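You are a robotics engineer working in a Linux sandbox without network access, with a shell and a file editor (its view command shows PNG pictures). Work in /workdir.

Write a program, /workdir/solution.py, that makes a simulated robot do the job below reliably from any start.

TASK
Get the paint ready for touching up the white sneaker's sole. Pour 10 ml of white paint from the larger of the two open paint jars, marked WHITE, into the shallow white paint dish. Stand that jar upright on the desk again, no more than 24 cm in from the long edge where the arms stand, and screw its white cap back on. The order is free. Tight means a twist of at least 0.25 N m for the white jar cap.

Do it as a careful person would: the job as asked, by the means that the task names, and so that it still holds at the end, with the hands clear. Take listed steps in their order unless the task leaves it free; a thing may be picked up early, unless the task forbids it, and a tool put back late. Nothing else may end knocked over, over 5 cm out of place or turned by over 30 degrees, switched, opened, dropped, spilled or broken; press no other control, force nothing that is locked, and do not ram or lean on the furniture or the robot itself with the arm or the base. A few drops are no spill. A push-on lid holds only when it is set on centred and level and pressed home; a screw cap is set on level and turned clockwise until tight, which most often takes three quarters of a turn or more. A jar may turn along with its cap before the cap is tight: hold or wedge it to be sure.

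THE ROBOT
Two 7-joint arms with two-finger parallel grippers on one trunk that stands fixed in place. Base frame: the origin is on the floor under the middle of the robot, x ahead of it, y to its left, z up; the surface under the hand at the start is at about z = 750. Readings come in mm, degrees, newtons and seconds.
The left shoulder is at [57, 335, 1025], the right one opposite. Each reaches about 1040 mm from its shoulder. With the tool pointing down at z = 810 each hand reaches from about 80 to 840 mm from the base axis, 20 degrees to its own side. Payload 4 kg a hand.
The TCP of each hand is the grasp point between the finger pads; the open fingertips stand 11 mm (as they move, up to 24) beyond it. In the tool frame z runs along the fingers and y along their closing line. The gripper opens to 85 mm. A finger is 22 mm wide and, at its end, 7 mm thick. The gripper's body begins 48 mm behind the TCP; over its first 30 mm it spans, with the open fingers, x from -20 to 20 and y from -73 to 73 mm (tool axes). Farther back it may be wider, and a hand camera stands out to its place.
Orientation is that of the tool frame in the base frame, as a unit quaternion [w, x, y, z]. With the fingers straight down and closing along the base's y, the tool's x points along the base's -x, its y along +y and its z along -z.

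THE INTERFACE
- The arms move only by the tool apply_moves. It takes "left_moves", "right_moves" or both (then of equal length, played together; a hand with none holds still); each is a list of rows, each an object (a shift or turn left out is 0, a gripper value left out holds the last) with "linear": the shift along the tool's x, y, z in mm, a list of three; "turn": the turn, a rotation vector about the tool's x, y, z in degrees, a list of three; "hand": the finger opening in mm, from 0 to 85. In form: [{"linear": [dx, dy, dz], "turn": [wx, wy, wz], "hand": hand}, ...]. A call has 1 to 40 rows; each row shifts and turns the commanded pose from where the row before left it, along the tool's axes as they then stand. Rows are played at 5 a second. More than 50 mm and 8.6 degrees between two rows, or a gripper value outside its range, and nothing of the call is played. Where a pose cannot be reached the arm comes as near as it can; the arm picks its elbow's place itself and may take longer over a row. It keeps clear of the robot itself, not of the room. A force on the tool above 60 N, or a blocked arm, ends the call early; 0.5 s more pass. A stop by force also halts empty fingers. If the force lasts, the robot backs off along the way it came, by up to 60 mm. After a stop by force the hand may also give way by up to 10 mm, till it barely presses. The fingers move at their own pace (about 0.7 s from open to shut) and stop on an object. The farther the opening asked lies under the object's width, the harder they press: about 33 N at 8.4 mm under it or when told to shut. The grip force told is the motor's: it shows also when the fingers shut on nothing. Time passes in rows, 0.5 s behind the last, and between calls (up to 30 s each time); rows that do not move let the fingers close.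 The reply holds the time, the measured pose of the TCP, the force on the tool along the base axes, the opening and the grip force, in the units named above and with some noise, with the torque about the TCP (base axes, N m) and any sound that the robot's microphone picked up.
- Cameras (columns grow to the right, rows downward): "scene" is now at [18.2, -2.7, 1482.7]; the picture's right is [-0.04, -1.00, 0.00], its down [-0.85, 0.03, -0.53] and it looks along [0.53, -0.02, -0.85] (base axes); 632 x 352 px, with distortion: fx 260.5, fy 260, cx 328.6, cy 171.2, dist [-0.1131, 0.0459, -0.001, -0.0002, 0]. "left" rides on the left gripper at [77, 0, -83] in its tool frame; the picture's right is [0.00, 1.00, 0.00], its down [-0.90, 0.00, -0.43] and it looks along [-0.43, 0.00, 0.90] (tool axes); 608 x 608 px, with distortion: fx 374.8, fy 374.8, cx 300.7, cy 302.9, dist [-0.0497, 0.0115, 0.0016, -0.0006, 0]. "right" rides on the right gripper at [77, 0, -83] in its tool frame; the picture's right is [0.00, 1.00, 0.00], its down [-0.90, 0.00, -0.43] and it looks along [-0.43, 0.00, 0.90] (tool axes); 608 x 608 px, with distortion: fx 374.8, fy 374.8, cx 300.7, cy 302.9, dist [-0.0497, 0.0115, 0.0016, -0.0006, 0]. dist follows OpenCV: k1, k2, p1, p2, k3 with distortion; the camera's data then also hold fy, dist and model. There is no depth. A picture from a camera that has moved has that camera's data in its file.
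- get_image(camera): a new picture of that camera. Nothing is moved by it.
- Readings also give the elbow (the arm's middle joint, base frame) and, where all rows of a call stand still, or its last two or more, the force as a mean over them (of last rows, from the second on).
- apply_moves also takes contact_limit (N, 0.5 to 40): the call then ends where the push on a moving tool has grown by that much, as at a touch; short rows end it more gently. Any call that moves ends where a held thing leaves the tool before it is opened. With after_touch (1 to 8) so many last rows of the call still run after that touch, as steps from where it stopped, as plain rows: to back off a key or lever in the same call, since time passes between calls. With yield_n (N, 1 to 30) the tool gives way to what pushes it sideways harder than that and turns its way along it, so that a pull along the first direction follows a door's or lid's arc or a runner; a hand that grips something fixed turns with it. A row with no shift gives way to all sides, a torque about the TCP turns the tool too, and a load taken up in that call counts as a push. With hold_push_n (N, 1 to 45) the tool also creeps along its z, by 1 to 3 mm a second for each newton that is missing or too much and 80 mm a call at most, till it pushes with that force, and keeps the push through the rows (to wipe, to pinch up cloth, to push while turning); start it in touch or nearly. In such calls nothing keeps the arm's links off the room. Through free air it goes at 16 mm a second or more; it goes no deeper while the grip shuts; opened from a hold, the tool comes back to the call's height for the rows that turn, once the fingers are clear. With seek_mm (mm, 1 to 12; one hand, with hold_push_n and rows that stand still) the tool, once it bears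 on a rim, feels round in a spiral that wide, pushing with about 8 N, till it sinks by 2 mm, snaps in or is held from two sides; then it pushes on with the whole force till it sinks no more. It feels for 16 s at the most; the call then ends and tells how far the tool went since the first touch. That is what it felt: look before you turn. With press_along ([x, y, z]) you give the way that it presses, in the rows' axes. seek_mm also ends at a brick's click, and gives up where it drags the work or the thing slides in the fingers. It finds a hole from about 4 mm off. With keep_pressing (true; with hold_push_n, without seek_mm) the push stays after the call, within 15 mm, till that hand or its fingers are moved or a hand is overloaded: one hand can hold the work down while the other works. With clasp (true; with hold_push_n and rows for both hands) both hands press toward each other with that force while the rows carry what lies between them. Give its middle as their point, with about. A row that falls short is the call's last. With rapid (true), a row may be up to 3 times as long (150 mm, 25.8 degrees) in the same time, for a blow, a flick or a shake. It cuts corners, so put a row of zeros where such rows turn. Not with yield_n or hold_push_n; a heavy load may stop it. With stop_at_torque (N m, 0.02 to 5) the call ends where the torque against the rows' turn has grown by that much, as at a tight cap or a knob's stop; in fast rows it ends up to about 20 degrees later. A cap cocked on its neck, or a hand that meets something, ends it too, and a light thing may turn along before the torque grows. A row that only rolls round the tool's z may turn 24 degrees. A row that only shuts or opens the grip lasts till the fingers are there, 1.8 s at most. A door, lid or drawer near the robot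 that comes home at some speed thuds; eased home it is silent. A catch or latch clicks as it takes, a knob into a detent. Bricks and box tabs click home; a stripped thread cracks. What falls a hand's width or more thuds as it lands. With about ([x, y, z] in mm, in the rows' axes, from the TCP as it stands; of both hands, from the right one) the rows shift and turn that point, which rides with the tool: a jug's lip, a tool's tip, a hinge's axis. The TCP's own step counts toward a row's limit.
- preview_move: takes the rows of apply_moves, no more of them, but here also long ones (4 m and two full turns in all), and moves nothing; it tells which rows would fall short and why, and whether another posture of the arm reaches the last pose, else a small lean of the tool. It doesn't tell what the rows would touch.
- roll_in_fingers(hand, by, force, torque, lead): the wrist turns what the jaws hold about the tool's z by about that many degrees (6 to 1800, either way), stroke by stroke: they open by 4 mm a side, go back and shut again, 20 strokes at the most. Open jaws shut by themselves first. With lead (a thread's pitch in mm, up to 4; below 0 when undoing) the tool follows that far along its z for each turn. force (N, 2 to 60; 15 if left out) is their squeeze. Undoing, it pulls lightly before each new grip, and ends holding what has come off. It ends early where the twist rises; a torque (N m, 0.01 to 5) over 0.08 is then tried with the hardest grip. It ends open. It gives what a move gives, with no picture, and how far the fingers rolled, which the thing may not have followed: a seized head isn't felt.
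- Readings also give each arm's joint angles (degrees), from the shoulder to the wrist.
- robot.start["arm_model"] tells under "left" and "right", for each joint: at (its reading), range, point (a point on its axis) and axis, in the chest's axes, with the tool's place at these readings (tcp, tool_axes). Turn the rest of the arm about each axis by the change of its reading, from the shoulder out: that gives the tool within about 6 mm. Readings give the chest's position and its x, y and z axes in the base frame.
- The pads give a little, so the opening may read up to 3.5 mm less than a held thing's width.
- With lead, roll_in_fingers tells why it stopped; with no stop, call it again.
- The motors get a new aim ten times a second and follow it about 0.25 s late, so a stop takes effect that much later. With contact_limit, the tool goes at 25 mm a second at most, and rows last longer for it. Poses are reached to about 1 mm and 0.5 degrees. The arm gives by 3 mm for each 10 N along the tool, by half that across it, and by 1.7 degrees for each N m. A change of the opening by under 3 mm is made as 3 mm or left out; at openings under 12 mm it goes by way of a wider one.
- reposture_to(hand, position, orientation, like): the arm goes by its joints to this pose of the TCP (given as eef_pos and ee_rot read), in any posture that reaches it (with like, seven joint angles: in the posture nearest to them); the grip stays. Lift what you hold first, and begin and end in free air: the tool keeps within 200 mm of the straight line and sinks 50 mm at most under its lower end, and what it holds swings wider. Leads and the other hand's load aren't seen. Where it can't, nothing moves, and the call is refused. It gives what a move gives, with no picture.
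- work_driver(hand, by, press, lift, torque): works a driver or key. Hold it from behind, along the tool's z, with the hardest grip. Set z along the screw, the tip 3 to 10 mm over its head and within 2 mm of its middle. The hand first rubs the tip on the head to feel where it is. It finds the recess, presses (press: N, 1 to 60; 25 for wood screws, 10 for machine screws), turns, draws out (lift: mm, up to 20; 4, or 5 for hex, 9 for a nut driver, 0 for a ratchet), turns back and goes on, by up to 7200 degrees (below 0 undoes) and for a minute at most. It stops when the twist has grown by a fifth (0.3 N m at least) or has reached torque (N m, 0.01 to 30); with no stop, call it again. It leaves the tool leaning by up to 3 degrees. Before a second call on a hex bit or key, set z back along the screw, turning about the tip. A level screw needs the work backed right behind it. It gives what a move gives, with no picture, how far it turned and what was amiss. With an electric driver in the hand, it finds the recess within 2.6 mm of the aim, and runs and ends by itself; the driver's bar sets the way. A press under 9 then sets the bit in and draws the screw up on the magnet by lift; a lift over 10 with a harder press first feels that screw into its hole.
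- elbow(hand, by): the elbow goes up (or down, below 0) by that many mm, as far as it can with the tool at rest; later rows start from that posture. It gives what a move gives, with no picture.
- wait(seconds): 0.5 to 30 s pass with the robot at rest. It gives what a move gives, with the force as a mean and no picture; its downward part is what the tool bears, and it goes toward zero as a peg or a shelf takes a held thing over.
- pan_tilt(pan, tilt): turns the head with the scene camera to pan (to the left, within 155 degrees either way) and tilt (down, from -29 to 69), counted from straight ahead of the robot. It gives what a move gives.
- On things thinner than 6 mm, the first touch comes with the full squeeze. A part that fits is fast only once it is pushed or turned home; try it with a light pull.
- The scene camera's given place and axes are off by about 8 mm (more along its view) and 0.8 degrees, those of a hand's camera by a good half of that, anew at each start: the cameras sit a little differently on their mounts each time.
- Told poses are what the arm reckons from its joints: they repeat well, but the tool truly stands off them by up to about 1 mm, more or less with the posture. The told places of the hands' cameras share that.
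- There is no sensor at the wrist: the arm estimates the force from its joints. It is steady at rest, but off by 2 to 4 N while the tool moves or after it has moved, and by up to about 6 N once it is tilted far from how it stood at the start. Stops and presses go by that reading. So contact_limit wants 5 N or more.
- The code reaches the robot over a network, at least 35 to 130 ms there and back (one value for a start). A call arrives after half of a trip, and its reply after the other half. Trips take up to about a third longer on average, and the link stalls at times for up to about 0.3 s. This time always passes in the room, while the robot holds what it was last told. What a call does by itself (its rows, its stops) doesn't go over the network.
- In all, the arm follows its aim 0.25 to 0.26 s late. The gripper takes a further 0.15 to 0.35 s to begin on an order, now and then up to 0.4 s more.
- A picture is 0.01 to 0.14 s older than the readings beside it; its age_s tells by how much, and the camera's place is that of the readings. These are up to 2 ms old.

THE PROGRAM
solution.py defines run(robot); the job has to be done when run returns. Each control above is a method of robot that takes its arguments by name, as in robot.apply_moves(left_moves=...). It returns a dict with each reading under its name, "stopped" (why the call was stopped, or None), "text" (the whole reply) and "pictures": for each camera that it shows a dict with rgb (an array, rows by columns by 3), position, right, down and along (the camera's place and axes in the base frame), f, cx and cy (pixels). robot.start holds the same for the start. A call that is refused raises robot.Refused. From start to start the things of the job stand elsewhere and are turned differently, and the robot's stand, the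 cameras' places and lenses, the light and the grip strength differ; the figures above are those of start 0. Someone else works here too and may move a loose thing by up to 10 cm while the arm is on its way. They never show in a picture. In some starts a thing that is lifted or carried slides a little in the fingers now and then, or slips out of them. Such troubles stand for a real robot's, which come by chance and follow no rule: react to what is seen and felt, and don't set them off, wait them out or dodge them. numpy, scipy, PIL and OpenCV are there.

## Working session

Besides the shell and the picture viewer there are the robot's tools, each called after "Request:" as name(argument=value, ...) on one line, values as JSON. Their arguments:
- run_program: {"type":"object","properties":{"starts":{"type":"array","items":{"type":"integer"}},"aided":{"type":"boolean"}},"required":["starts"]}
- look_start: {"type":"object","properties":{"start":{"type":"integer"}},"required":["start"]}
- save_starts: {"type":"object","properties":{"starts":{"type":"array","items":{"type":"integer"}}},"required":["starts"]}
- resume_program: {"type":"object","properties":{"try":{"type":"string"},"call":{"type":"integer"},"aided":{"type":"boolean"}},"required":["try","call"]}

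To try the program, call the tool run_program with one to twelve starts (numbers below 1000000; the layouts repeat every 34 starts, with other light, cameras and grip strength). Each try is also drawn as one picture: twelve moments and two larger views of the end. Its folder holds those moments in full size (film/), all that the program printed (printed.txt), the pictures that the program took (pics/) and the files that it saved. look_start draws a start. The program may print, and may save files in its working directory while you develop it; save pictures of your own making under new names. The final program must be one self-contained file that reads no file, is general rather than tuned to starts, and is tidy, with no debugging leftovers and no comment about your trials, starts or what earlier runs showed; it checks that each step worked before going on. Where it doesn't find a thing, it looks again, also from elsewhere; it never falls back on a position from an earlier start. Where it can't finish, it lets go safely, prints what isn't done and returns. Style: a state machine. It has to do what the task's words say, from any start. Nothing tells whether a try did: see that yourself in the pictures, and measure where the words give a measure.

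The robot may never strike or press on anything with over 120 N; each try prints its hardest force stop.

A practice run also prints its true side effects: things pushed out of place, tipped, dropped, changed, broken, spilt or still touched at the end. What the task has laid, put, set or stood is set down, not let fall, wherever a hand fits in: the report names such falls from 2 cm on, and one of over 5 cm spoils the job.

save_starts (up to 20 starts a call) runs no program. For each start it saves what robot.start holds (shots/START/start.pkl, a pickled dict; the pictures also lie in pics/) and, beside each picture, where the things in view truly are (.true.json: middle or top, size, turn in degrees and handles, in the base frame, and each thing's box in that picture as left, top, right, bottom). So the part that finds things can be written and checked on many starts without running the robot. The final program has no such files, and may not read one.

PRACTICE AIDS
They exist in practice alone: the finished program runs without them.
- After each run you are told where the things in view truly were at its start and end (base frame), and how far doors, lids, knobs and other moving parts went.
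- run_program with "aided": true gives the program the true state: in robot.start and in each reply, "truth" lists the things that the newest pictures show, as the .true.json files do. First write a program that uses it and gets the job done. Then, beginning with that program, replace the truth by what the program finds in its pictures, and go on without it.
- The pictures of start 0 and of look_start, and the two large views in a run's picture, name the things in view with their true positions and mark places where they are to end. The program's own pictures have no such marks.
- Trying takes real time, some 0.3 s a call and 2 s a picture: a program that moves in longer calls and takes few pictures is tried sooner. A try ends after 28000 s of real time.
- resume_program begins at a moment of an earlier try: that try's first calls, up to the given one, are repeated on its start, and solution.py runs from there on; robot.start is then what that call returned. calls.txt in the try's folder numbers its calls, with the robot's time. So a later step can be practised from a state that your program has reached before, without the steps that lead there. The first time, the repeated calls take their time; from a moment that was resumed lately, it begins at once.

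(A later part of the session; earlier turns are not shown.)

Request:
run_program(starts=[2,6,31,13], aided=true)

```text
start 2: the program ran to its end; ended at 46 s after 32 calls; force stops 0; side effects: jar white is still touched; picture: runs/011_start2/film.png
truly, at the start (base frame, mm): white paint jar middle [400.0, 74.0, 771.0], turned -8.0 degrees; white paint dish middle [387.0, -151.0, 764.0], turned 170.0 degrees; bare desk edge top [330.0, -75.0, 750.0], turned 180.0 degrees; black jar cap middle [486.0, 222.0, 789.0], turned -90.0 degrees; yellow jar cap middle [484.0, 146.0, 789.0], turned -90.0 degrees; red jar cap middle [547.0, 166.0, 789.0], turned -90.0 degrees; black paint jar middle [486.0, 222.0, 771.0], turned -90.0 degrees; green jar cap middle [610.0, 178.0, 789.0], turned -90.0 degrees; yellow paint jar middle [484.0, 146.0, 771.0], turned -90.0 degrees; red paint jar middle [547.0, 166.0, 771.0], turned -90.0 degrees; green paint jar middle [610.0, 178.0, 771.0], turned -90.0 degrees; rinsing cup middle [496.0, -263.0, 793.0], turned 180.0 degrees; sponge middle [520.0, 430.0, 766.0]; yellow paint brush middle [484.0, -419.0, 837.0], turned -178.0 degrees; left sunflower sneaker middle [690.0, 300.0, 801.0], turned -172.0 degrees; red paint brush middle [484.0, -432.0, 838.0], turned 179.0 degrees
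truly, at the end (base frame, mm): white paint jar middle [407.0, 77.0, 772.0], turned -9.0 degrees; white paint dish middle [387.0, -151.0, 764.0], turned 170.0 degrees; bare desk edge top [330.0, -75.0, 750.0], turned 180.0 degrees; white jar cap middle [408.0, 77.0, 791.0], turned 96.0 degrees; yellow paint jar middle [492.0, 140.0, 771.0], turned -82.0 degrees; yellow jar cap middle [492.0, 140.0, 789.0], turned -82.0 degrees; black jar cap middle [486.0, 222.0, 789.0], turned -90.0 degrees; red paint jar middle [547.0, 166.0, 771.0], turned -90.0 degrees; red jar cap middle [547.0, 166.0, 789.0], turned -90.0 degrees; folded cleaning cloth middle [555.0, 10.0, 753.0], its own corners [[617.0, 80.0, 751.0], [610.0, 80.0, 753.0], [611.0, 76.0, 754.0], [615.0, 73.0, 756.0]], 27% lying open; green paint jar middle [610.0, 178.0, 771.0], turned -90.0 degrees; green jar cap middle [610.0, 178.0, 789.0], turned -90.0 degrees; middle desk drawer middle [309.0, -75.0, 633.0], slid to 0.0 (shut 0.0, open 220.0); mixing cup middle [685.0, 188.0, 773.0], turned 180.0 degrees; left sunflower sneaker middle [690.0, 300.0, 801.0], turned -172.0 degrees; sponge middle [520.0, 430.0, 766.0]
truly, parts that move: left desk drawer slides from 0 (shut) to 220 (open) mm: 0 at the start, 0 to 0 on the way, 0 at the end; middle desk drawer slides from 0 (shut) to 220 (open) mm: 0 at the start, 0 to 0 on the way, 0 at the end
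 [65, 45, 26, 88, -23, 52, -121] 
TOTAL 40.03941656665599
39.8 apply r n6 [399.8  74.5 812.7] -109.4 90.1 w 43.5 27.0 F [0.0, -1.8, 6.0] T [0.11, 0.22, 0.2] LT [-0.3, -0.17, 0.45] J [67, 46, 30, 88, -28, 53, -137] 
TOTAL 59.578912091346155
41.5 apply r n6 [399.7  74.7 812.6] 230.6 89.9 w 43.5 26.8 F [-0.9, -1.2, 6.5] T [0.2, 0.04, 0.2] LT [-0.29, -0.22, 0.52] J [70, 48, 36, 88, -32, 55, -154] 
TOTAL -280.3653608847642
pic 11 stroke [{'name': 'white paint jar', 'centre': [401.0, 74.0, 771.0], 'yaw': -8.0, 'tilt': 0, 'foot_top_z': [750.0, 792.0]}, {'name': 'white jar cap', 'centre': [401.0, 74.0, 791.0], 'yaw': 96.0, 'tilt': 0, 'foot_top_z': [785.0, 797.0]}]
43.2 apply r n1 [399.4  74.5 812.7] 230.6 89.9 w 54.3 0.1 F [0.7, -0.8, 0.8] T [0.08, 0.0, 0.16] LT [-0.39, -0.25, 0.61] J [70, 48, 36, 88, -32, 55, -154] 
45.8 apply r n36 [393.3  77.6 811.5] 183.6 91.6 w 54.8 0.0 F [-14.8, -3.5, 4.3] T [0.33, -1.03, 1.06] LT [-0.57, 1.08, -0.17] J [89, 87, 106, 91, -87, 104, -174] 
Traceback (most recent call last):
  File "solution.py", line 331, in run
    try: run2(robot)
         ~~~~^^^^^^^
  File "solution.py", line 396, in run2
    right.let_go(54); right.move(right.pose._replace(heading=H0), turn=8.); right.grip(0)
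                      ~~~~~~~~~~^^^^^^^^^^^^^^^^^^^^^^^^^^^^^^^^^^^^^^^^^^
  File "solution.py", line 191, in move
    raise Trouble(f'the {self.side} hand did not arrive ({stopped or "out of reach"})')
<run_path>.Trouble: the right hand did not arrive (out of reach)

start 6: the program ran to its end; ended at 181 s after 37 calls; force stops 0; side effects: none; picture: runs/011_start6/film.png
truly, at the start (base frame, mm): white paint jar middle [405.0, 56.0, 771.0], turned 170.0 degrees; white paint dish middle [257.0, -196.0, 764.0], turned 51.0 degrees; bare desk edge top [330.0, -125.0, 750.0], turned 180.0 degrees; black jar cap middle [486.0, 172.0, 789.0], turned -90.0 degrees; red jar cap middle [547.0, 116.0, 789.0], turned -90.0 degrees; yellow jar cap middle [484.0, 96.0, 789.0], turned -90.0 degrees; green jar cap middle [610.0, 128.0, 789.0], turned -90.0 degrees; black paint jar middle [486.0, 172.0, 771.0], turned -90.0 degrees; red paint jar middle [547.0, 116.0, 771.0], turned -90.0 degrees; yellow paint jar middle [484.0, 96.0, 771.0], turned -90.0 degrees; green paint jar middle [610.0, 128.0, 771.0], turned -90.0 degrees; rinsing cup middle [496.0, -313.0, 793.0], turned 180.0 degrees; yellow paint brush middle [484.0, -469.0, 837.0], turned -178.0 degrees; red paint brush middle [484.0, -482.0, 838.0], turned 179.0 degrees; mixing cup middle [685.0, 138.0, 773.0], turned 180.0 degrees; wax dauber middle [492.0, -392.0, 785.0], turned 180.0 degrees
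truly, at the end (base frame, mm): white paint jar middle [401.0, 59.0, 771.0], turned -8.0 degrees; white paint dish middle [257.0, -196.0, 764.0], turned 51.0 degrees; bare desk edge top [330.0, -125.0, 750.0], turned 180.0 degrees; white jar cap middle [401.0, 59.0, 791.0], turned -3.0 degrees; yellow jar cap middle [484.0, 96.0, 789.0], turned -90.0 degrees; yellow paint jar middle [484.0, 96.0, 771.0], turned -90.0 degrees; black jar cap middle [506.0, 154.0, 789.0], turned -93.0 degrees; red jar cap middle [547.0, 116.0, 789.0], turned -90.0 degrees; black paint jar middle [506.0, 154.0, 771.0], turned -93.0 degrees; red paint jar middle [547.0, 116.0, 771.0], turned -90.0 degrees; folded cleaning cloth middle [555.0, -40.0, 753.0], its own corners [[617.0, 30.0, 751.0], [610.0, 30.0, 753.0], [611.0, 26.0, 754.0], [615.0, 23.0, 756.0]], 27% lying open; green jar cap middle [610.0, 128.0, 789.0], turned -90.0 degrees; small spray bottle middle [530.0, 520.0, 862.0], turned -150.0 degrees; mixing cup middle [685.0, 138.0, 773.0], turned 180.0 degrees; water bottle middle [530.0, 670.0, 856.0], turned 180.0 degrees; middle desk drawer middle [309.0, -125.0, 633.0], slid to 0.0 (shut 0.0, open 220.0)
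truly, parts that move: middle desk drawer slides from 0 (shut) to 220 (open) mm: 0 at the start, 0 to 0 on the way, 0 at the end
 56.2 814.9] -50.7 90.2 w 64.4 0.1 F [0.1, -0.2, -1.4] T [-0.06, 0.0, 0.16] LT [-0.14, 0.0, 0.35] J [58, 42, 16, 91, -14, 48, -87] 
175.6 apply r n2 [403.2  55.4 894.9] -50.7 90.3 w 64.4 0.1 F [-0.3, -2.2, -2.3] T [0.49, -0.03, -0.08] LT [-0.47, 0.06, 0.39] J [59, 36, 18, 86, -12, 60, -89] 
pic 14 capped [{'name': 'white paint jar', 'centre': [401.0, 59.0, 771.0], 'yaw': -8.0, 'tilt': 0, 'foot_top_z': [750.0, 792.0]}, {'name': 'white jar cap', 'centre': [401.0, 59.0, 791.0], 'yaw': -3.0, 'tilt': 0, 'foot_top_z': [785.0, 797.0]}]
pic 15 capped [{'name': 'white paint jar', 'centre': [401.0, 59.0, 771.0], 'yaw': -8.0, 'tilt': 0, 'foot_top_z': [750.0, 792.0]}, {'name': 'white jar cap', 'centre': [401.0, 59.0, 791.0], 'yaw': -3.0, 'tilt': 0, 'foot_top_z': [785.0, 797.0]}]
177.3 apply l n1 [404.3 120.5 792.9] -89.8 22.2 w 70.4 0.0 F [-1.3, -1.2, -1.5] T [-0.48, 0.06, 0.4] LT [-0.48, 0.06, 0.4] J [-50, 82, -53, 121, -25, 20, 138] 
178.2 apply l n2 [404.7 142.  796.7] -89.6 22.1 w 70.4 0.1 F [-2.1, -1.5, 1.5] T [0.06, -0.1, 0.39] LT [0.06, -0.1, 0.39] J [-52, 80, -51, 120, -24, 25, 136] 
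pic 16 capped [{'name': 'white paint jar', 'centre': [401.0, 59.0, 771.0], 'yaw': -8.0, 'tilt': 0, 'foot_top_z': [750.0, 792.0]}, {'name': 'white jar cap', 'centre': [401.0, 59.0, 791.0], 'yaw': -3.0, 'tilt': 0, 'foot_top_z': [785.0, 797.0]}]
181.1 apply l n11 [ 331.1  480.7 1020.1] -90.1 89.8 w 70.4 0.1 F [3.3, -0.9, 0.6] T [0.03, 0.36, 0.03] LT [0.03, 0.36, 0.03] J [-64, 4, -36, 108, 2, 68, 117]

start 31: the program ran to its end; ended at 43 s after 28 calls; force stops 0; side effects: jar white is still touched; jar yellow/cap is still touched; picture: runs/011_start31/film.png
truly, at the start (base frame, mm): white paint jar middle [400.0, 44.0, 771.0], turned 19.0 degrees; white paint dish middle [328.0, -164.0, 764.0], turned 107.0 degrees; bare desk edge top [330.0, -75.0, 750.0], turned 180.0 degrees; black jar cap middle [486.0, 222.0, 789.0], turned -90.0 degrees; red jar cap middle [547.0, 166.0, 789.0], turned -90.0 degrees; yellow jar cap middle [484.0, 146.0, 789.0], turned -90.0 degrees; green jar cap middle [610.0, 178.0, 789.0], turned -90.0 degrees; black paint jar middle [486.0, 222.0, 771.0], turned -90.0 degrees; red paint jar middle [547.0, 166.0, 771.0], turned -90.0 degrees; yellow paint jar middle [484.0, 146.0, 771.0], turned -90.0 degrees; green paint jar middle [610.0, 178.0, 771.0], turned -90.0 degrees; mixing cup middle [685.0, 188.0, 773.0], turned 180.0 degrees; left sunflower sneaker middle [690.0, 300.0, 801.0], turned -172.0 degrees; white jar cap middle [330.0, 130.0, 756.0], turned 180.0 degrees; folded cleaning cloth middle [555.0, 10.0, 753.0], its own corners [[617.0, 80.0, 751.0], [610.0, 80.0, 753.0], [611.0, 76.0, 754.0], [615.0, 73.0, 756.0]], 27% lying open; rinsing cup middle [496.0, -263.0, 793.0], turned 180.0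 degrees
truly, at the end (base frame, mm): white paint jar middle [410.0, 46.0, 772.0], turned 18.0 degrees; white paint dish middle [328.0, -164.0, 764.0], turned 107.0 degrees; bare desk edge top [330.0, -75.0, 750.0], turned 180.0 degrees; white jar cap middle [411.0, 46.0, 791.0], turned 95.0 degrees; yellow jar cap middle [498.0, 141.0, 789.0], turned -79.0 degrees; folded cleaning cloth middle [555.0, 10.0, 753.0], its own corners [[617.0, 80.0, 751.0], [610.0, 80.0, 753.0], [611.0, 76.0, 754.0], [615.0, 73.0, 756.0]], 27% lying open; red paint jar middle [547.0, 166.0, 771.0], turned -90.0 degrees; red jar cap middle [547.0, 166.0, 789.0], turned -90.0 degrees; black jar cap middle [486.0, 222.0, 789.0], turned -90.0 degrees; middle desk drawer middle [309.0, -75.0, 633.0], slid to 0.0 (shut 0.0, open 220.0); green paint jar middle [610.0, 178.0, 771.0], turned -90.0 degrees; green jar cap middle [610.0, 178.0, 789.0], turned -90.0 degrees; mixing cup middle [685.0, 188.0, 773.0], turned 180.0 degrees; rinsing cup middle [496.0, -263.0, 793.0], turned 180.0 degrees; left sunflower sneaker middle [690.0, 300.0, 801.0], turned -172.0 degrees; power bank middle [743.0, -90.0, 758.0], turned 162.0 degrees
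truly, parts that move: left desk drawer slides from 0 (shut) to 220 (open) mm: 0 at the start, 0 to 0 on the way, 0 at the end; middle desk drawer slides from 0 (shut) to 220 (open) mm: 0 at the start, 0 to 0 on the way, 0 at the end
ce: [-3.2, 3.8, -0.3] | left_ft_torque: [-0.08, -0.02, 0.63] | left_gripper_width: 41.3 | left_grasp_force: 39.2 | left_joint angles: [-43.1, 89.4, -56.1, 121.1, -25.5, 9.4, 137.2] | left_elbow: [362.0, 623.0, 1034.0] | right_eef_pos: [400.6, 44.0, 812.5] | right_ee_rot: [0.001, -0.421, 0.907, -0.001] | right_ft_force: [-1.1, 0.5, 3.8] | right_ft_torque: [-0.26, -0.02, 0.02] | right_gripper_width: 43.5 | right_grasp_fo
pic 11 stroke [{'name': 'white paint jar', 'centre': [401.0, 44.0, 771.0], 'yaw': 19.0, 'tilt': 0, 'foot_top_z': [750.0, 792.0]}, {'name': 'white jar cap', 'centre': [401.0, 44.0, 791.0], 'yaw': 95.0, 'tilt': 0, 'foot_top_z': [785.0, 797.0]}]
40.1 apply r n1 [400.5  43.7 812.6] 229.8 90.0 w 54.3 0.1 F [-0.7, 1.5, -1.9] T [-0.3, -0.1, -0.04] LT [-0.06, -0.02, 0.66] J [69, 45, 36, 93, -32, 52, -152] 
42.8 apply r n35 [391.9  48.3 811.5] 178.6 91.8 w 54.8 0.6 F [-17.4, 0.1, 5.4] T [0.02, -1.3, 1.1] LT [-0.1, 1.56, -0.13] J [89, 87, 106, 96, -85, 104, -173] 
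Traceback (most recent call last):
  File "solution.py", line 331, in run
    try: run2(robot)
         ~~~~^^^^^^^
  File "solution.py", line 408, in run2
    right.let_go(54); right.move(right.pose._replace(heading=H0), turn=8.); right.grip(0)
                      ~~~~~~~~~~^^^^^^^^^^^^^^^^^^^^^^^^^^^^^^^^^^^^^^^^^^
  File "solution.py", line 191, in move
    raise Trouble(f'the {self.side} hand did not arrive ({stopped or "out of reach"})')
<run_path>.Trouble: the right hand did not arrive (out of reach)

start 13: the program ran to its end; ended at 126 s after 39 calls; force stops 0; side effects: none; picture: runs/011_start13/film.png
truly, at the start (base frame, mm): white paint jar middle [298.0, 62.0, 771.0], turned -163.0 degrees; white paint dish middle [250.0, -178.0, 764.0], turned 70.0 degrees; bare desk edge top [330.0, -25.0, 750.0], turned 180.0 degrees; yellow paint brush middle [484.0, -369.0, 837.0], turned -178.0 degrees; red paint brush middle [484.0, -382.0, 838.0], turned 179.0 degrees; rinsing cup middle [496.0, -213.0, 793.0], turned 180.0 degrees; wax dauber middle [492.0, -292.0, 785.0], turned 180.0 degrees; brush pot middle [505.0, -375.0, 800.0], turned 180.0 degrees; black jar cap middle [486.0, 272.0, 789.0], turned -90.0 degrees; yellow jar cap middle [484.0, 196.0, 789.0], turned -90.0 degrees; red jar cap middle [547.0, 216.0, 789.0], turned -90.0 degrees; green jar cap middle [610.0, 228.0, 789.0], turned -90.0 degrees; black paint jar middle [486.0, 272.0, 771.0], turned -90.0 degrees; yellow paint jar middle [484.0, 196.0, 771.0], turned -90.0 degrees; open wax tin middle [590.0, -345.0, 760.0], turned 180.0 degrees; red paint jar middle [547.0, 216.0, 771.0], turned -90.0 degrees
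truly, at the end (base frame, mm): white paint jar middle [298.0, 31.0, 771.0], turned 141.0 degrees; white paint dish middle [250.0, -178.0, 764.0], turned 70.0 degrees; bare desk edge top [330.0, -25.0, 750.0], turned 180.0 degrees; white jar cap middle [298.0, 31.0, 789.0], turned -151.0 degrees; yellow jar cap middle [484.0, 196.0, 789.0], turned -90.0 degrees; middle desk drawer middle [309.0, -25.0, 633.0], slid to 0.0 (shut 0.0, open 220.0); yellow paint jar middle [484.0, 196.0, 771.0], turned -90.0 degrees; small spray bottle trigger middle [557.0, 635.0, 930.0], turned to -0.0 degrees (shut 0.0, open 20.0); small spray bottle middle [530.0, 620.0, 862.0], turned -150.0 degrees; folded cleaning cloth middle [555.0, 60.0, 753.0], its own corners [[617.0, 130.0, 751.0], [610.0, 130.0, 753.0], [611.0, 126.0, 754.0], [615.0, 123.0, 756.0]], 27% lying open; sponge middle [520.0, 480.0, 766.0]; black jar cap middle [486.0, 272.0, 789.0], turned -90.0 degrees; red jar cap middle [547.0, 216.0, 789.0], turned -90.0 degrees; black paint jar middle [486.0, 272.0, 771.0], turned -90.0 degrees; red paint jar middle [547.0, 216.0, 771.0], turned -90.0 degrees; rinsing cup middle [496.0, -213.0, 793.0], turned 180.0 degrees
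truly, parts that move: small spray bottle trigger turns from 0 (shut) to 20 (open) degrees: -0 at the start, -0 to -0 on the way, -0 at the end; middle desk drawer slides from 0 (shut) to 220 (open) mm: 0 at the start, 0 to 0 on the way, 0 at the end
 w 64.4 0.0 F [-1.5, -1.1, -0.3] T [0.14, -0.2, -0.03] LT [-0.01, 0.07, -0.21] J [73, 35, 22, 107, -17, 41, -109] 
119.4 apply r n2 [295.9  35.2 903.1] -67.3 88.9 w 64.4 0.1 F [-1.0, 1.1, -0.1] T [-0.27, -0.3, -0.12] LT [0.03, 0.11, -0.13] J [75, 27, 25, 101, -13, 55, -112] 
pic 14 capped [{'name': 'white paint jar', 'centre': [298.0, 31.0, 771.0], 'yaw': 141.0, 'tilt': 0, 'foot_top_z': [750.0, 792.0]}, {'name': 'white jar cap', 'centre': [298.0, 31.0, 789.0], 'yaw': -151.0, 'tilt': 0, 'foot_top_z': [783.0, 795.0]}]
pic 15 capped [{'name': 'white paint jar', 'centre': [298.0, 31.0, 771.0], 'yaw': 141.0, 'tilt': 0, 'foot_top_z': [750.0, 792.0]}, {'name': 'white jar cap', 'centre': [298.0, 31.0, 789.0], 'yaw': -151.0, 'tilt': 0, 'foot_top_z': [783.0, 795.0]}]
121.2 apply l n1 [298.   78.9 771.2] -89.8 22.2 w 70.4 0.0 F [-0.1, -2.3, 0.1] T [0.06, 0.11, -0.12] LT [0.06, 0.11, -0.12] J [-53, 97, -54, 138, -31, -5, 153] 
122.6 apply l n4 [297.8 149.  797. ] -90.0 21.8 w 70.4 0.1 F [-1.3, -1.6, -0.5] T [0.0, -0.13, 0.13] LT [0.0, -0.13, 0.13] J [-61, 83, -47, 136, -28, 14, 151] 
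pic 16 capped [{'name': 'white paint jar', 'centre': [298.0, 31.0, 771.0], 'yaw': 141.0, 'tilt': 0, 'foot_top_z': [750.0, 792.0]}, {'name': 'white jar cap', 'centre': [298.0, 31.0, 789.0], 'yaw': -151.0, 'tilt': 0, 'foot_top_z': [783.0, 795.0]}]
125.6 apply l n10 [ 330.2  478.2 1021.4] -90.0 90.0 w 70.4 0.1 F [-1.3, 0.4, -0.6] T [-0.18, -0.06, 0.11] LT [-0.18, -0.06, 0.11] J [-73, 4, -46, 108, 3, 68, 116]
```

```bash
cd /workdir/runs && for s in 6 13; do echo == $s; grep -v '^ *$' 011_start$s/printed.txt | sed -n '18,200p' | cut -c1-700 | sed "s/'name': //g; s/'foot_top_z'//g" | head -50; done
```

```text
== 6
26.9 apply l n1 [404.2 120.5 792.9] -89.8 22.2 w 0.0 31.1 F [-2.3, -1.2, -0.3] T [-0.21, -0.09, 0.55] LT [-0.21, -0.09, 0.55] J [-50, 82, -53, 121, -26, 20, 138] 
pic 7 lefthold [{'white paint jar', 'centre': [405.0, 56.0, 771.0], 'yaw': 170.0, 'tilt': 0, : [750.0, 792.0]}, {'white jar cap', 'centre': [389.0, 75.0, 859.0], 'yaw': 175.0, 'tilt': 1, : [853.0, 865.0]}]
pic 8 jarwithcap [{'white paint jar', 'centre': [405.0, 56.0, 771.0], 'yaw': 170.0, 'tilt': 0, : [750.0, 792.0]}, {'white jar cap', 'centre': [389.0, 75.0, 859.0], 'yaw': 175.0, 'tilt': 1, : [853.0, 865.0]}]
28.4 apply r n4 [404.7  55.9 824.6] -50.1 90.2 w 43.5 40.2 F [1.7, -0.8, 0.0] T [0.21, 0.21, -0.12] LT [-0.2, -0.08, 0.54] J [56, 42, 14, 90, -12, 50, -88] 
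pic 9 above [{'white paint jar', 'centre': [405.0, 56.0, 771.0], 'yaw': 170.0, 'tilt': 0, : [750.0, 792.0]}, {'white jar cap', 'centre': [405.0, 55.0, 803.0], 'yaw': 175.0, 'tilt': 0, : [797.0, 810.0]}]
31.6 apply r n11 [404.7  56.4 812.6] -50.1 90.2 w 43.5 41.2 F [1.8, -1.6, 0.2] T [0.33, 0.14, 0.09] LT [-0.18, -0.09, 0.55] J [56, 43, 14, 90, -13, 48, -88] stopped in row 11 (right hand): the force on the tool changed by as much as was asked; the commanded pose now lies on the row's line, as far along as the tool got
pic 10 touch [{'white paint jar', 'centre': [405.0, 56.0, 771.0], 'yaw': 170.0, 'tilt': 0, : [750.0, 792.0]}, {'white jar cap', 'centre': [405.0, 56.0, 791.0], 'yaw': 175.0, 'tilt': 0, : [785.0, 797.0]}]
79.0 roll_ r n0 [404.5  56.3 812.8] -50.1 90.1 w 64.4 0.1 F [-0.2, -0.5, -0.4] T [0.17, -0.05, 0.1] LT [-0.03, -0.04, 0.52] J [57, 43, 15, 90, -14, 49, -87] 
TEXT time: 79.0 | left_eef_pos: [404.2, 120.5, 792.9] | left_ee_rot: [-0.389, -0.585, 0.589, -0.4] | left_ft_force: [-2.3, -1.8, 0.8] | left_mean force: [-2.36, -1.87, 0.74] | left_ft_torque: [-0.03, -0.04, 0.52] | left_gripper_width: 0.0 | left_grasp_force: 30.6 | left_joint angles: [-49.8, 81.9, -52.7, 120.9, -25.6, 19.9, 138.1] | left_elbow: [322.0, 653.0, 1088.8] | right_eef_pos: [404.5, 56.3, 812.8] | right_ee_rot: [0.0, 0.906, -0.423, -0.001] | right_ft_force: [-0.2, -0.5, -0.4] | right_mean force: [-0.16, -0.56, -0.37]
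pic 11 stroke [{'white paint jar', 'centre': [404.0, 58.0, 771.0], 'yaw': -9.0, 'tilt': 0, : [750.0, 792.0]}, {'white jar cap', 'centre': [404.0, 58.0, 791.0], 'yaw': -4.0, 'tilt': 0, : [785.0, 797.0]}]
{'stopped': None, 'time': 79.0, 'head pan, tilt': [25.1, 61.2], 'fingers rolled': 540.0, 'strokes': 5}
126.4 roll_ r n0 [403.1  55.1 813.1] -50.9 90.8 w 64.4 0.1 F [2.1, -1.1, -2.0] T [0.11, 0.3, -0.09] LT [-0.07, -0.02, 0.31] J [57, 43, 15, 91, -15, 48, -87] 
TEXT time: 126.4 | left_eef_pos: [404.2, 120.5, 792.9] | left_ee_rot: [-0.389, -0.585, 0.589, -0.4] | left_ft_force: [-0.8, -1.6, 0.1] | left_mean force: [-0.9, -1.6, -0.04] | left_ft_torque: [-0.07, -0.02, 0.31] | left_gripper_width: 0.0 | left_grasp_force: 30.9 | left_joint angles: [-49.9, 81.9, -52.8, 120.9, -25.5, 19.9, 138.0] | left_elbow: [322.0, 653.0, 1088.8] | right_eef_pos: [403.1, 55.1, 813.1] | right_ee_rot: [-0.007, 0.903, -0.43, -0.004] | right_ft_force: [2.1, -1.1, -2.0] | right_mean force: [2.09, -1.02, -1.13]
pic 12 stroke [{'white paint jar', 'centre': [405.0, 54.0, 771.0], 'yaw': 171.0, 'tilt': 0, : [750.0, 792.0]}, {'white jar cap', 'centre': [405.0, 54.0, 791.0], 'yaw': 176.0, 'tilt': 0, : [785.0, 797.0]}]
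{'stopped': None, 'time': 126.4, 'head pan, tilt': [25.1, 61.2], 'fingers rolled': 540.0, 'strokes': 5}
173.8 roll_ r n0 [403.2  56.2 815. ] -50.7 90.2 w 64.4 0.1 F [0.1, -0.2, -1.3] T [-0.07, -0.01, 0.16] LT [-0.12, -0.01, 0.38] J [58, 42, 16, 91, -14, 48, -87] 
TEXT time: 173.8 | left_eef_pos: [404.3, 120.5, 792.9] | left_ee_rot: [-0.389, -0.585, 0.589, -0.4] | left_ft_force: [-1.0, -2.4, 0.9] | left_mean force: [-1.04, -2.33, 0.83] | left_ft_torque: [-0.12, -0.01, 0.38] | left_gripper_width: 0.0 | left_grasp_force: 30.5 | left_joint angles: [-49.9, 81.9, -52.8, 120.9, -25.4, 19.9, 138.0] | left_elbow: [322.0, 653.0, 1088.8] | right_eef_pos: [403.2, 56.2, 815.0] | right_ee_rot: [-0.006, 0.904, -0.428, 0.001] | right_ft_force: [0.1, -0.2, -1.3] | right_mean force: [0.21, -0.41, -0.83
pic 13 stroke [{'white paint jar', 'centre': [401.0, 59.0, 771.0], 'yaw': -8.0, 'tilt': 0, : [750.0, 792.0]}, {'white jar cap', 'centre': [401.0, 59.0, 791.0], 'yaw': -3.0, 'tilt': 0, : [785.0, 797.0]}]
{'stopped': None, 'time': 173.8, 'head pan, tilt': [25.1, 61.2], 'fingers rolled': 540.0, 'strokes': 5}
174.6 apply r n1 [403.2  56.2 814.9] -50.7 90.2 w 64.4 0.1 F [0.1, -0.2, -1.4] T [-0.06, 0.0, 0.16] LT [-0.14, 0.0, 0.35] J [58, 42, 16, 91, -14, 48, -87] 
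175.6 apply r n2 [403.2  55.4 894.9] -50.7 90.3 w 64.4 0.1 F [-0.3, -2.2, -2.3] T [0.49, -0.03, -0.08] LT [-0.47, 0.06, 0.39] J [59, 36, 18, 86, -12, 60, -89] 
pic 14 capped [{'white paint jar', 'centre': [401.0, 59.0, 771.0], 'yaw': -8.0, 'tilt': 0, : [750.0, 792.0]}, {'white jar cap', 'centre': [401.0, 59.0, 791.0], 'yaw': -3.0, 'tilt': 0, : [785.0, 797.0]}]
pic 15 capped [{'white paint jar', 'centre': [401.0, 59.0, 771.0], 'yaw': -8.0, 'tilt': 0, : [750.0, 792.0]}, {'white jar cap', 'centre': [401.0, 59.0, 791.0], 'yaw': -3.0, 'tilt': 0, : [785.0, 797.0]}]
177.3 apply l n1 [404.3 120.5 792.9] -89.8 22.2 w 70.4 0.0 F [-1.3, -1.2, -1.5] T [-0.48, 0.06, 0.4] LT [-0.48, 0.06, 0.4] J [-50, 82, -53, 121, -25, 20, 138] 
178.2 apply l n2 [404.7 142.  796.7] -89.6 22.1 w 70.4 0.1 F [-2.1, -1.5, 1.5] T [0.06, -0.1, 0.39] LT [0.06, -0.1, 0.39] J [-52, 80, -51, 120, -24, 25, 136] 
pic 16 capped [{'white paint jar', 'centre': [401.0, 59.0, 771.0], 'yaw': -8.0, 'tilt': 0, : [750.0, 792.0]}, {'white jar cap', 'centre': [401.0, 59.0, 791.0], 'yaw': -3.0, 'tilt': 0, : [785.0, 797.0]}]
181.1 apply l n11 [ 331.1  480.7 1020.1] -90.1 89.8 w 70.4 0.1 F [3.3, -0.9, 0.6] T [0.03, 0.36, 0.03] LT [0.03, 0.36, 0.03] J [-64, 4, -36, 108, 2, 68, 117] 
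== 13
pic 6 lefthold [{'white paint jar', 'centre': [298.0, 62.0, 771.0], 'yaw': -163.0, 'tilt': 0, : [750.0, 792.0]}, {'white jar cap', 'centre': [283.0, 82.0, 859.0], 'yaw': 176.0, 'tilt': 0, : [852.0, 865.0]}]
29.7 apply l n7 [298.2  78.9 771.2] -89.8 22.4 w 70.4 0.1 F [-0.4, -1.2, 1.2] T [0.24, 0.01, -0.11] LT [0.24, 0.01, -0.11] J [-53, 97, -54, 138, -31, -6, 153] 
31.5 apply l n1 [298.2  79.  771.3] -89.7 22.3 w 41.2 28.4 F [-0.3, -1.3, 1.1] T [0.21, 0.01, -0.12] LT [0.21, 0.01, -0.12] J [-53, 97, -54, 138, -32, -6, 153] 
pic 7 lefthold [{'white paint jar', 'centre': [298.0, 62.0, 771.0], 'yaw': -163.0, 'tilt': 0, : [750.0, 792.0]}, {'white jar cap', 'centre': [283.0, 81.0, 859.0], 'yaw': 176.0, 'tilt': 0, : [852.0, 865.0]}]
pic 8 jarwithcap [{'white paint jar', 'centre': [298.0, 62.0, 771.0], 'yaw': -163.0, 'tilt': 0, : [750.0, 792.0]}, {'white jar cap', 'centre': [283.0, 81.0, 859.0], 'yaw': 176.0, 'tilt': 0, : [852.0, 865.0]}]
33.1 apply r n4 [297.9  61.6 824.6] -49.9 90.1 w 43.5 29.0 F [-0.6, -0.9, 0.0] T [0.03, -0.03, -0.03] LT [0.21, 0.02, -0.13] J [69, 36, 15, 102, -13, 43, -96] 
pic 9 above [{'white paint jar', 'centre': [298.0, 62.0, 771.0], 'yaw': -163.0, 'tilt': 0, : [750.0, 792.0]}, {'white jar cap', 'centre': [298.0, 61.0, 803.0], 'yaw': 176.0, 'tilt': 0, : [797.0, 809.0]}]
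36.2 apply r n11 [298.1  61.9 813.3] -49.9 89.8 w 43.5 29.1 F [0.3, 0.7, -0.3] T [-0.15, 0.05, 0.07] LT [0.16, 0.01, -0.01] J [69, 37, 15, 102, -14, 42, -96] stopped in row 11 (right hand): the force on the tool changed by as much as was asked; the commanded pose now lies on the row's line, as far along as the tool got
pic 10 touch [{'white paint jar', 'centre': [298.0, 62.0, 771.0], 'yaw': -163.0, 'tilt': 1, : [750.0, 792.0]}, {'white jar cap', 'centre': [298.0, 62.0, 792.0], 'yaw': 176.0, 'tilt': 1, : [785.0, 798.0]}]
75.3 roll_ r n0 [297.9  61.8 811.5] -79.0 90.1 w 64.8 0.1 F [-1.8, -0.4, -2.2] T [-0.08, -0.23, -0.2] LT [0.17, -0.13, 0.18] J [75, 38, 24, 104, -22, 42, -118] the twist at the wrist rose to the torque asked for
TEXT time: 75.3 | left_eef_pos: [298.3, 79.1, 771.5] | left_ee_rot: [0.395, 0.589, -0.586, 0.393] | left_ft_force: [-1.1, -1.0, 2.1] | left_mean force: [-1.49, -1.22, 1.86] | left_ft_torque: [0.17, -0.13, 0.18] | left_gripper_width: 41.2 | left_grasp_force: 28.7 | left_joint angles: [-52.6, 97.2, -54.2, 137.7, -31.4, -5.6, 152.8] | left_elbow: [308.0, 667.1, 976.9] | right_eef_pos: [297.9, 61.8, 811.5] | right_ee_rot: [-0.004, 0.772, -0.636, 0.002] | right_ft_force: [-1.8, -0.4, -2.2] | right_mean force: [-1.23, -0.43, -2.01]
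pic 11 stroke [{'white paint jar', 'centre': [298.0, 61.0, 771.0], 'yaw': -163.0, 'tilt': 1, : [750.0, 793.0]}, {'white jar cap', 'centre': [298.0, 62.0, 789.0], 'yaw': -95.0, 'tilt': 1, : [783.0, 796.0]}]
{'stopped': 'the twist at the wrist rose to the torque asked for', 'time': 75.3, 'head pan, tilt': [0.1, 67.8], 'fingers rolled': 238.0, 'strokes': 5}
88.0 roll_ r n0 [297.5  61.6 811.7] -83.1 89.7 w 64.8 0.0 F [-0.7, -1.0, -0.6] T [0.07, -0.02, 0.1] LT [0.14, 0.13, 0.02] J [76, 39, 25, 103, -22, 43, -122] the twist at the wrist rose to the torque asked for
TEXT time: 88.0 | left_eef_pos: [298.0, 79.0, 772.0] | left_ee_rot: [0.395, 0.589, -0.586, 0.393] | left_ft_force: [-0.8, -1.1, 3.3] | left_mean force: [-1.02, -0.86, 3.34] | left_ft_torque: [0.14, 0.13, 0.02] | left_gripper_width: 40.5 | left_grasp_force: 26.8 | left_joint angles: [-52.6, 97.1, -54.2, 137.8, -31.5, -5.5, 152.8] | left_elbow: [308.1, 667.1, 978.1] | right_eef_pos: [297.5, 61.6, 811.7] | right_ee_rot: [-0.001, 0.748, -0.663, 0.004] | right_ft_force: [-0.7, -1.0, -0.6] | right_mean force: [-0.7, -1.28, -0.32] | r
pic 12 stroke [{'white paint jar', 'centre': [298.0, 59.0, 771.0], 'yaw': -170.0, 'tilt': 1, : [750.0, 793.0]}, {'white jar cap', 'centre': [298.0, 60.0, 789.0], 'yaw': -101.0, 'tilt': 1, : [783.0, 796.0]}]
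{'stopped': 'the twist at the wrist rose to the torque asked for', 'time': 88.0, 'head pan, tilt': [0.1, 67.8], 'fingers rolled': 2.0, 'strokes': 2}
116.8 roll_ r n0 [295.7  34.9 822.7] -67.1 88.7 w 0.0 21.2 F [-1.5, -1.1, -0.3] T [0.14, -0.2, -0.03] LT [0.0, 0.07, -0.21] J [73, 35, 22, 107, -17, 41, -109] the grip shut on nothing
TEXT time: 116.8 | left_eef_pos: [297.9, 78.9, 771.2] | left_ee_rot: [0.395, 0.589, -0.585, 0.394] | left_ft_force: [0.2, -2.4, 0.1] | left_mean force: [0.3, -2.32, 0.06] | left_ft_torque: [0.0, 0.07, -0.21] | left_gripper_width: 0.0 | left_grasp_force: 23.5 | left_joint angles: [-52.6, 97.3, -54.1, 137.7, -31.0, -5.4, 152.6] | left_elbow: [308.1, 667.1, 976.1] | right_eef_pos: [295.7, 34.9, 822.7] | right_ee_rot: [0.001, 0.833, -0.553, 0.013] | right_ft_force: [-1.5, -1.1, -0.3] | right_mean force: [-1.52, -1.14, -0.3] | right
pic 13 stroke [{'white paint jar', 'centre': [298.0, 31.0, 771.0], 'yaw': 141.0, 'tilt': 0, : [750.0, 792.0]}, {'white jar cap', 'centre': [298.0, 31.0, 789.0], 'yaw': -151.0, 'tilt': 0, : [783.0, 795.0]}]
{'stopped': 'the grip shut on nothing', 'time': 116.8, 'head pan, tilt': [0.1, 67.8], 'fingers rolled': 39.0, 'strokes': 2}
118.4 apply r n1 [295.7  34.9 822.7] -67.1 88.7 w 64.4 0.0 F [-1.5, -1.1, -0.3] T [0.14, -0.2, -0.03] LT [-0.01, 0.07, -0.21] J [73, 35, 22, 107, -17, 41, -109] 
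119.4 apply r n2 [295.9  35.2 903.1] -67.3 88.9 w 64.4 0.1 F [-1.0, 1.1, -0.1] T [-0.27, -0.3, -0.12] LT [0.03, 0.11, -0.13] J [75, 27, 25, 101, -13, 55, -112] 
pic 14 capped [{'white paint jar', 'centre': [298.0, 31.0, 771.0], 'yaw': 141.0, 'tilt': 0, : [750.0, 792.0]}, {'white jar cap', 'centre': [298.0, 31.0, 789.0], 'yaw': -151.0, 'tilt': 0, : [783.0, 795.0]}]
pic 15 capped [{'white paint jar', 'centre': [298.0, 31.0, 771.0], 'yaw': 141.0, 'tilt': 0, : [750.0, 792.0]}, {'white jar cap', 'centre': [298.0, 31.0, 789.0], 'yaw': -151.0, 'tilt': 0, : [783.0, 795.0]}]
121.2 apply l n1 [298.   78.9 771.2] -89.8 22.2 w 70.4 0.0 F [-0.1, -2.3, 0.1] T [0.06, 0.11, -0.12] LT [0.06, 0.11, -0.12] J [-53, 97, -54, 138, -31, -5, 153] 
122.6 apply l n4 [297.8 149.  797. ] -90.0 21.8 w 70.4 0.1 F [-1.3, -1.6, -0.5] T [0.0, -0.13, 0.13] LT [0.0, -0.13, 0.13] J [-61, 83, -47, 136, -28, 14, 151] 
pic 16 capped [{'white paint jar', 'centre': [298.0, 31.0, 771.0], 'yaw': 141.0, 'tilt': 0, : [750.0, 792.0]}, {'white jar cap', 'centre': [298.0, 31.0, 789.0], 'yaw': -151.0, 'tilt': 0, : [783.0, 795.0]}]
125.6 apply l n10 [ 330.2  478.2 1021.4] -90.0 90.0 w 70.4 0.1 F [-1.3, 0.4, -0.6] T [-0.18, -0.06, 0.11] LT [-0.18, -0.06, 0.11] J [-73, 4, -46, 108, 3, 68, 116] 
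```

```bash
cd /workdir/runs && grep -v '^ *$' 011_start2/printed.txt | sed -n '14,36p' | cut -c1-260 | sed "s/'name': //g; s/'foot_top_z'//g"
```

```text
pic 4 heldcap [{'white paint jar', 'centre': [400.0, 74.0, 771.0], 'yaw': -8.0, 'tilt': 0, : [750.0, 792.0]}, {'white jar cap', 'centre': [331.0, 130.0, 826.0], 'yaw': -179.0, 'tilt': 0, : [820.0, 832.0]}]
21.4 apply r n2 [383.7  92.6 880. ] -50.3 90.0 w 43.5 27.2 F [-0.6, 0.0, 1.1] T [0.12, -0.13, 0.13] LT [-0.01, -0.17, 0.3] J [62, 39, 17, 83, -12, 60, -93] 
pic 5 jarwithcap [{'white paint jar', 'centre': [400.0, 74.0, 771.0], 'yaw': -8.0, 'tilt': 0, : [750.0, 792.0]}, {'white jar cap', 'centre': [384.0, 92.0, 858.0], 'yaw': 175.0, 'tilt': 0, : [852.0, 864.0]}]
24.4 apply l n10 [399.2 160.5 796.8] -90.0 21.9 w 70.5 0.1 F [-2.3, 1.1, -0.6] T [-0.3, -0.17, 0.56] LT [-0.3, -0.17, 0.56] J [-53, 78, -49, 119, -25, 29, 139] 
pic 6 lefthold [{'white paint jar', 'centre': [400.0, 74.0, 771.0], 'yaw': -8.0, 'tilt': 0, : [750.0, 792.0]}, {'white jar cap', 'centre': [384.0, 93.0, 858.0], 'yaw': 175.0, 'tilt': 0, : [852.0, 864.0]}]
28.1 apply l n7 [399.6  90.1 771.8] -89.7 22.1 w 70.5 0.0 F [-3.1, 1.2, -0.7] T [-0.25, -0.17, 0.63] LT [-0.25, -0.17, 0.63] J [-46, 87, -53, 121, -27, 14, 140] 
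29.9 apply l n1 [400.1  90.2 772. ] -89.7 22.1 w 40.8 26.8 F [-2.4, 1.8, -0.7] T [-0.15, -0.25, 0.65] LT [-0.15, -0.25, 0.65] J [-46, 87, -53, 121, -27, 14, 140] 
pic 7 lefthold [{'white paint jar', 'centre': [400.0, 74.0, 771.0], 'yaw': -8.0, 'tilt': 0, : [750.0, 792.0]}, {'white jar cap', 'centre': [384.0, 93.0, 858.0], 'yaw': 175.0, 'tilt': 0, : [852.0, 864.0]}]
pic 8 jarwithcap [{'white paint jar', 'centre': [400.0, 74.0, 771.0], 'yaw': -8.0, 'tilt': 0, : [750.0, 792.0]}, {'white jar cap', 'centre': [384.0, 93.0, 858.0], 'yaw': 175.0, 'tilt': 0, : [852.0, 864.0]}]
31.5 apply r n4 [400.2  74.3 824.5] -50.3 90.0 w 43.5 26.8 F [0.2, -0.4, -0.9] T [0.04, -0.04, 0.13] LT [-0.14, -0.25, 0.62] J [59, 43, 15, 87, -13, 52, -90] 
pic 9 above [{'white paint jar', 'centre': [400.0, 74.0, 771.0], 'yaw': -8.0, 'tilt': 0, : [750.0, 792.0]}, {'white jar cap', 'centre': [401.0, 74.0, 803.0], 'yaw': 175.0, 'tilt': 0, : [797.0, 809.0]}]
34.4 apply r n11 [400.1  74.4 813.2] -49.8 90.0 w 43.5 26.6 F [-0.9, 0.7, 2.1] T [-0.13, -0.13, 0.26] LT [-0.27, -0.2, 0.47] J [59, 44, 15, 88, -14, 50, -89] stopped in row 11 (right hand): the force on the tool changed by as much as was asked; the commanded p
pic 10 touch [{'white paint jar', 'centre': [400.0, 74.0, 771.0], 'yaw': -8.0, 'tilt': 0, : [750.0, 792.0]}, {'white jar cap', 'centre': [400.0, 74.0, 791.0], 'yaw': 176.0, 'tilt': 0, : [785.0, 797.0]}]
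36.2 apply r n6 [400.2  74.5 813. ] -69.4 89.9 w 43.5 26.6 F [-0.6, -2.4, 6.1] T [0.08, -0.01, 0.21] LT [-0.29, -0.18, 0.45] J [62, 45, 20, 88, -18, 51, -105] 
TOTAL 19.584666484385508
38.0 apply r n6 [400.1  74.6 812.8] -89.8 90.1 w 43.5 26.7 F [0.0, -1.3, 6.0] T [-0.04, 0.01, 0.39] LT [-0.29, -0.17, 0.45] J [65, 45, 26, 88, -23, 52, -121] 
TOTAL 40.03941656665599
39.8 apply r n6 [399.8  74.5 812.7] -109.4 90.1 w 43.5 27.0 F [0.0, -1.8, 6.0] T [0.11, 0.22, 0.2] LT [-0.3, -0.17, 0.45] J [67, 46, 30, 88, -28, 53, -137] 
TOTAL 59.578912091346155
41.5 apply r n6 [399.7  74.7 812.6] 230.6 89.9 w 43.5 26.8 F [-0.9, -1.2, 6.5] T [0.2, 0.04, 0.2] LT [-0.29, -0.22, 0.52] J [70, 48, 36, 88, -32, 55, -154] 
TOTAL -280.3653608847642
pic 11 stroke [{'white paint jar', 'centre': [401.0, 74.0, 771.0], 'yaw': -8.0, 'tilt': 0, : [750.0, 792.0]}, {'white jar cap', 'centre': [401.0, 74.0, 791.0], 'yaw': 96.0, 'tilt': 0, : [785.0, 797.0]}]
43.2 apply r n1 [399.4  74.5 812.7] 230.6 89.9 w 54.3 0.1 F [0.7, -0.8, 0.8] T [0.08, 0.0, 0.16] LT [-0.39, -0.25, 0.61] J [70, 48, 36, 88, -32, 55, -154] 
```

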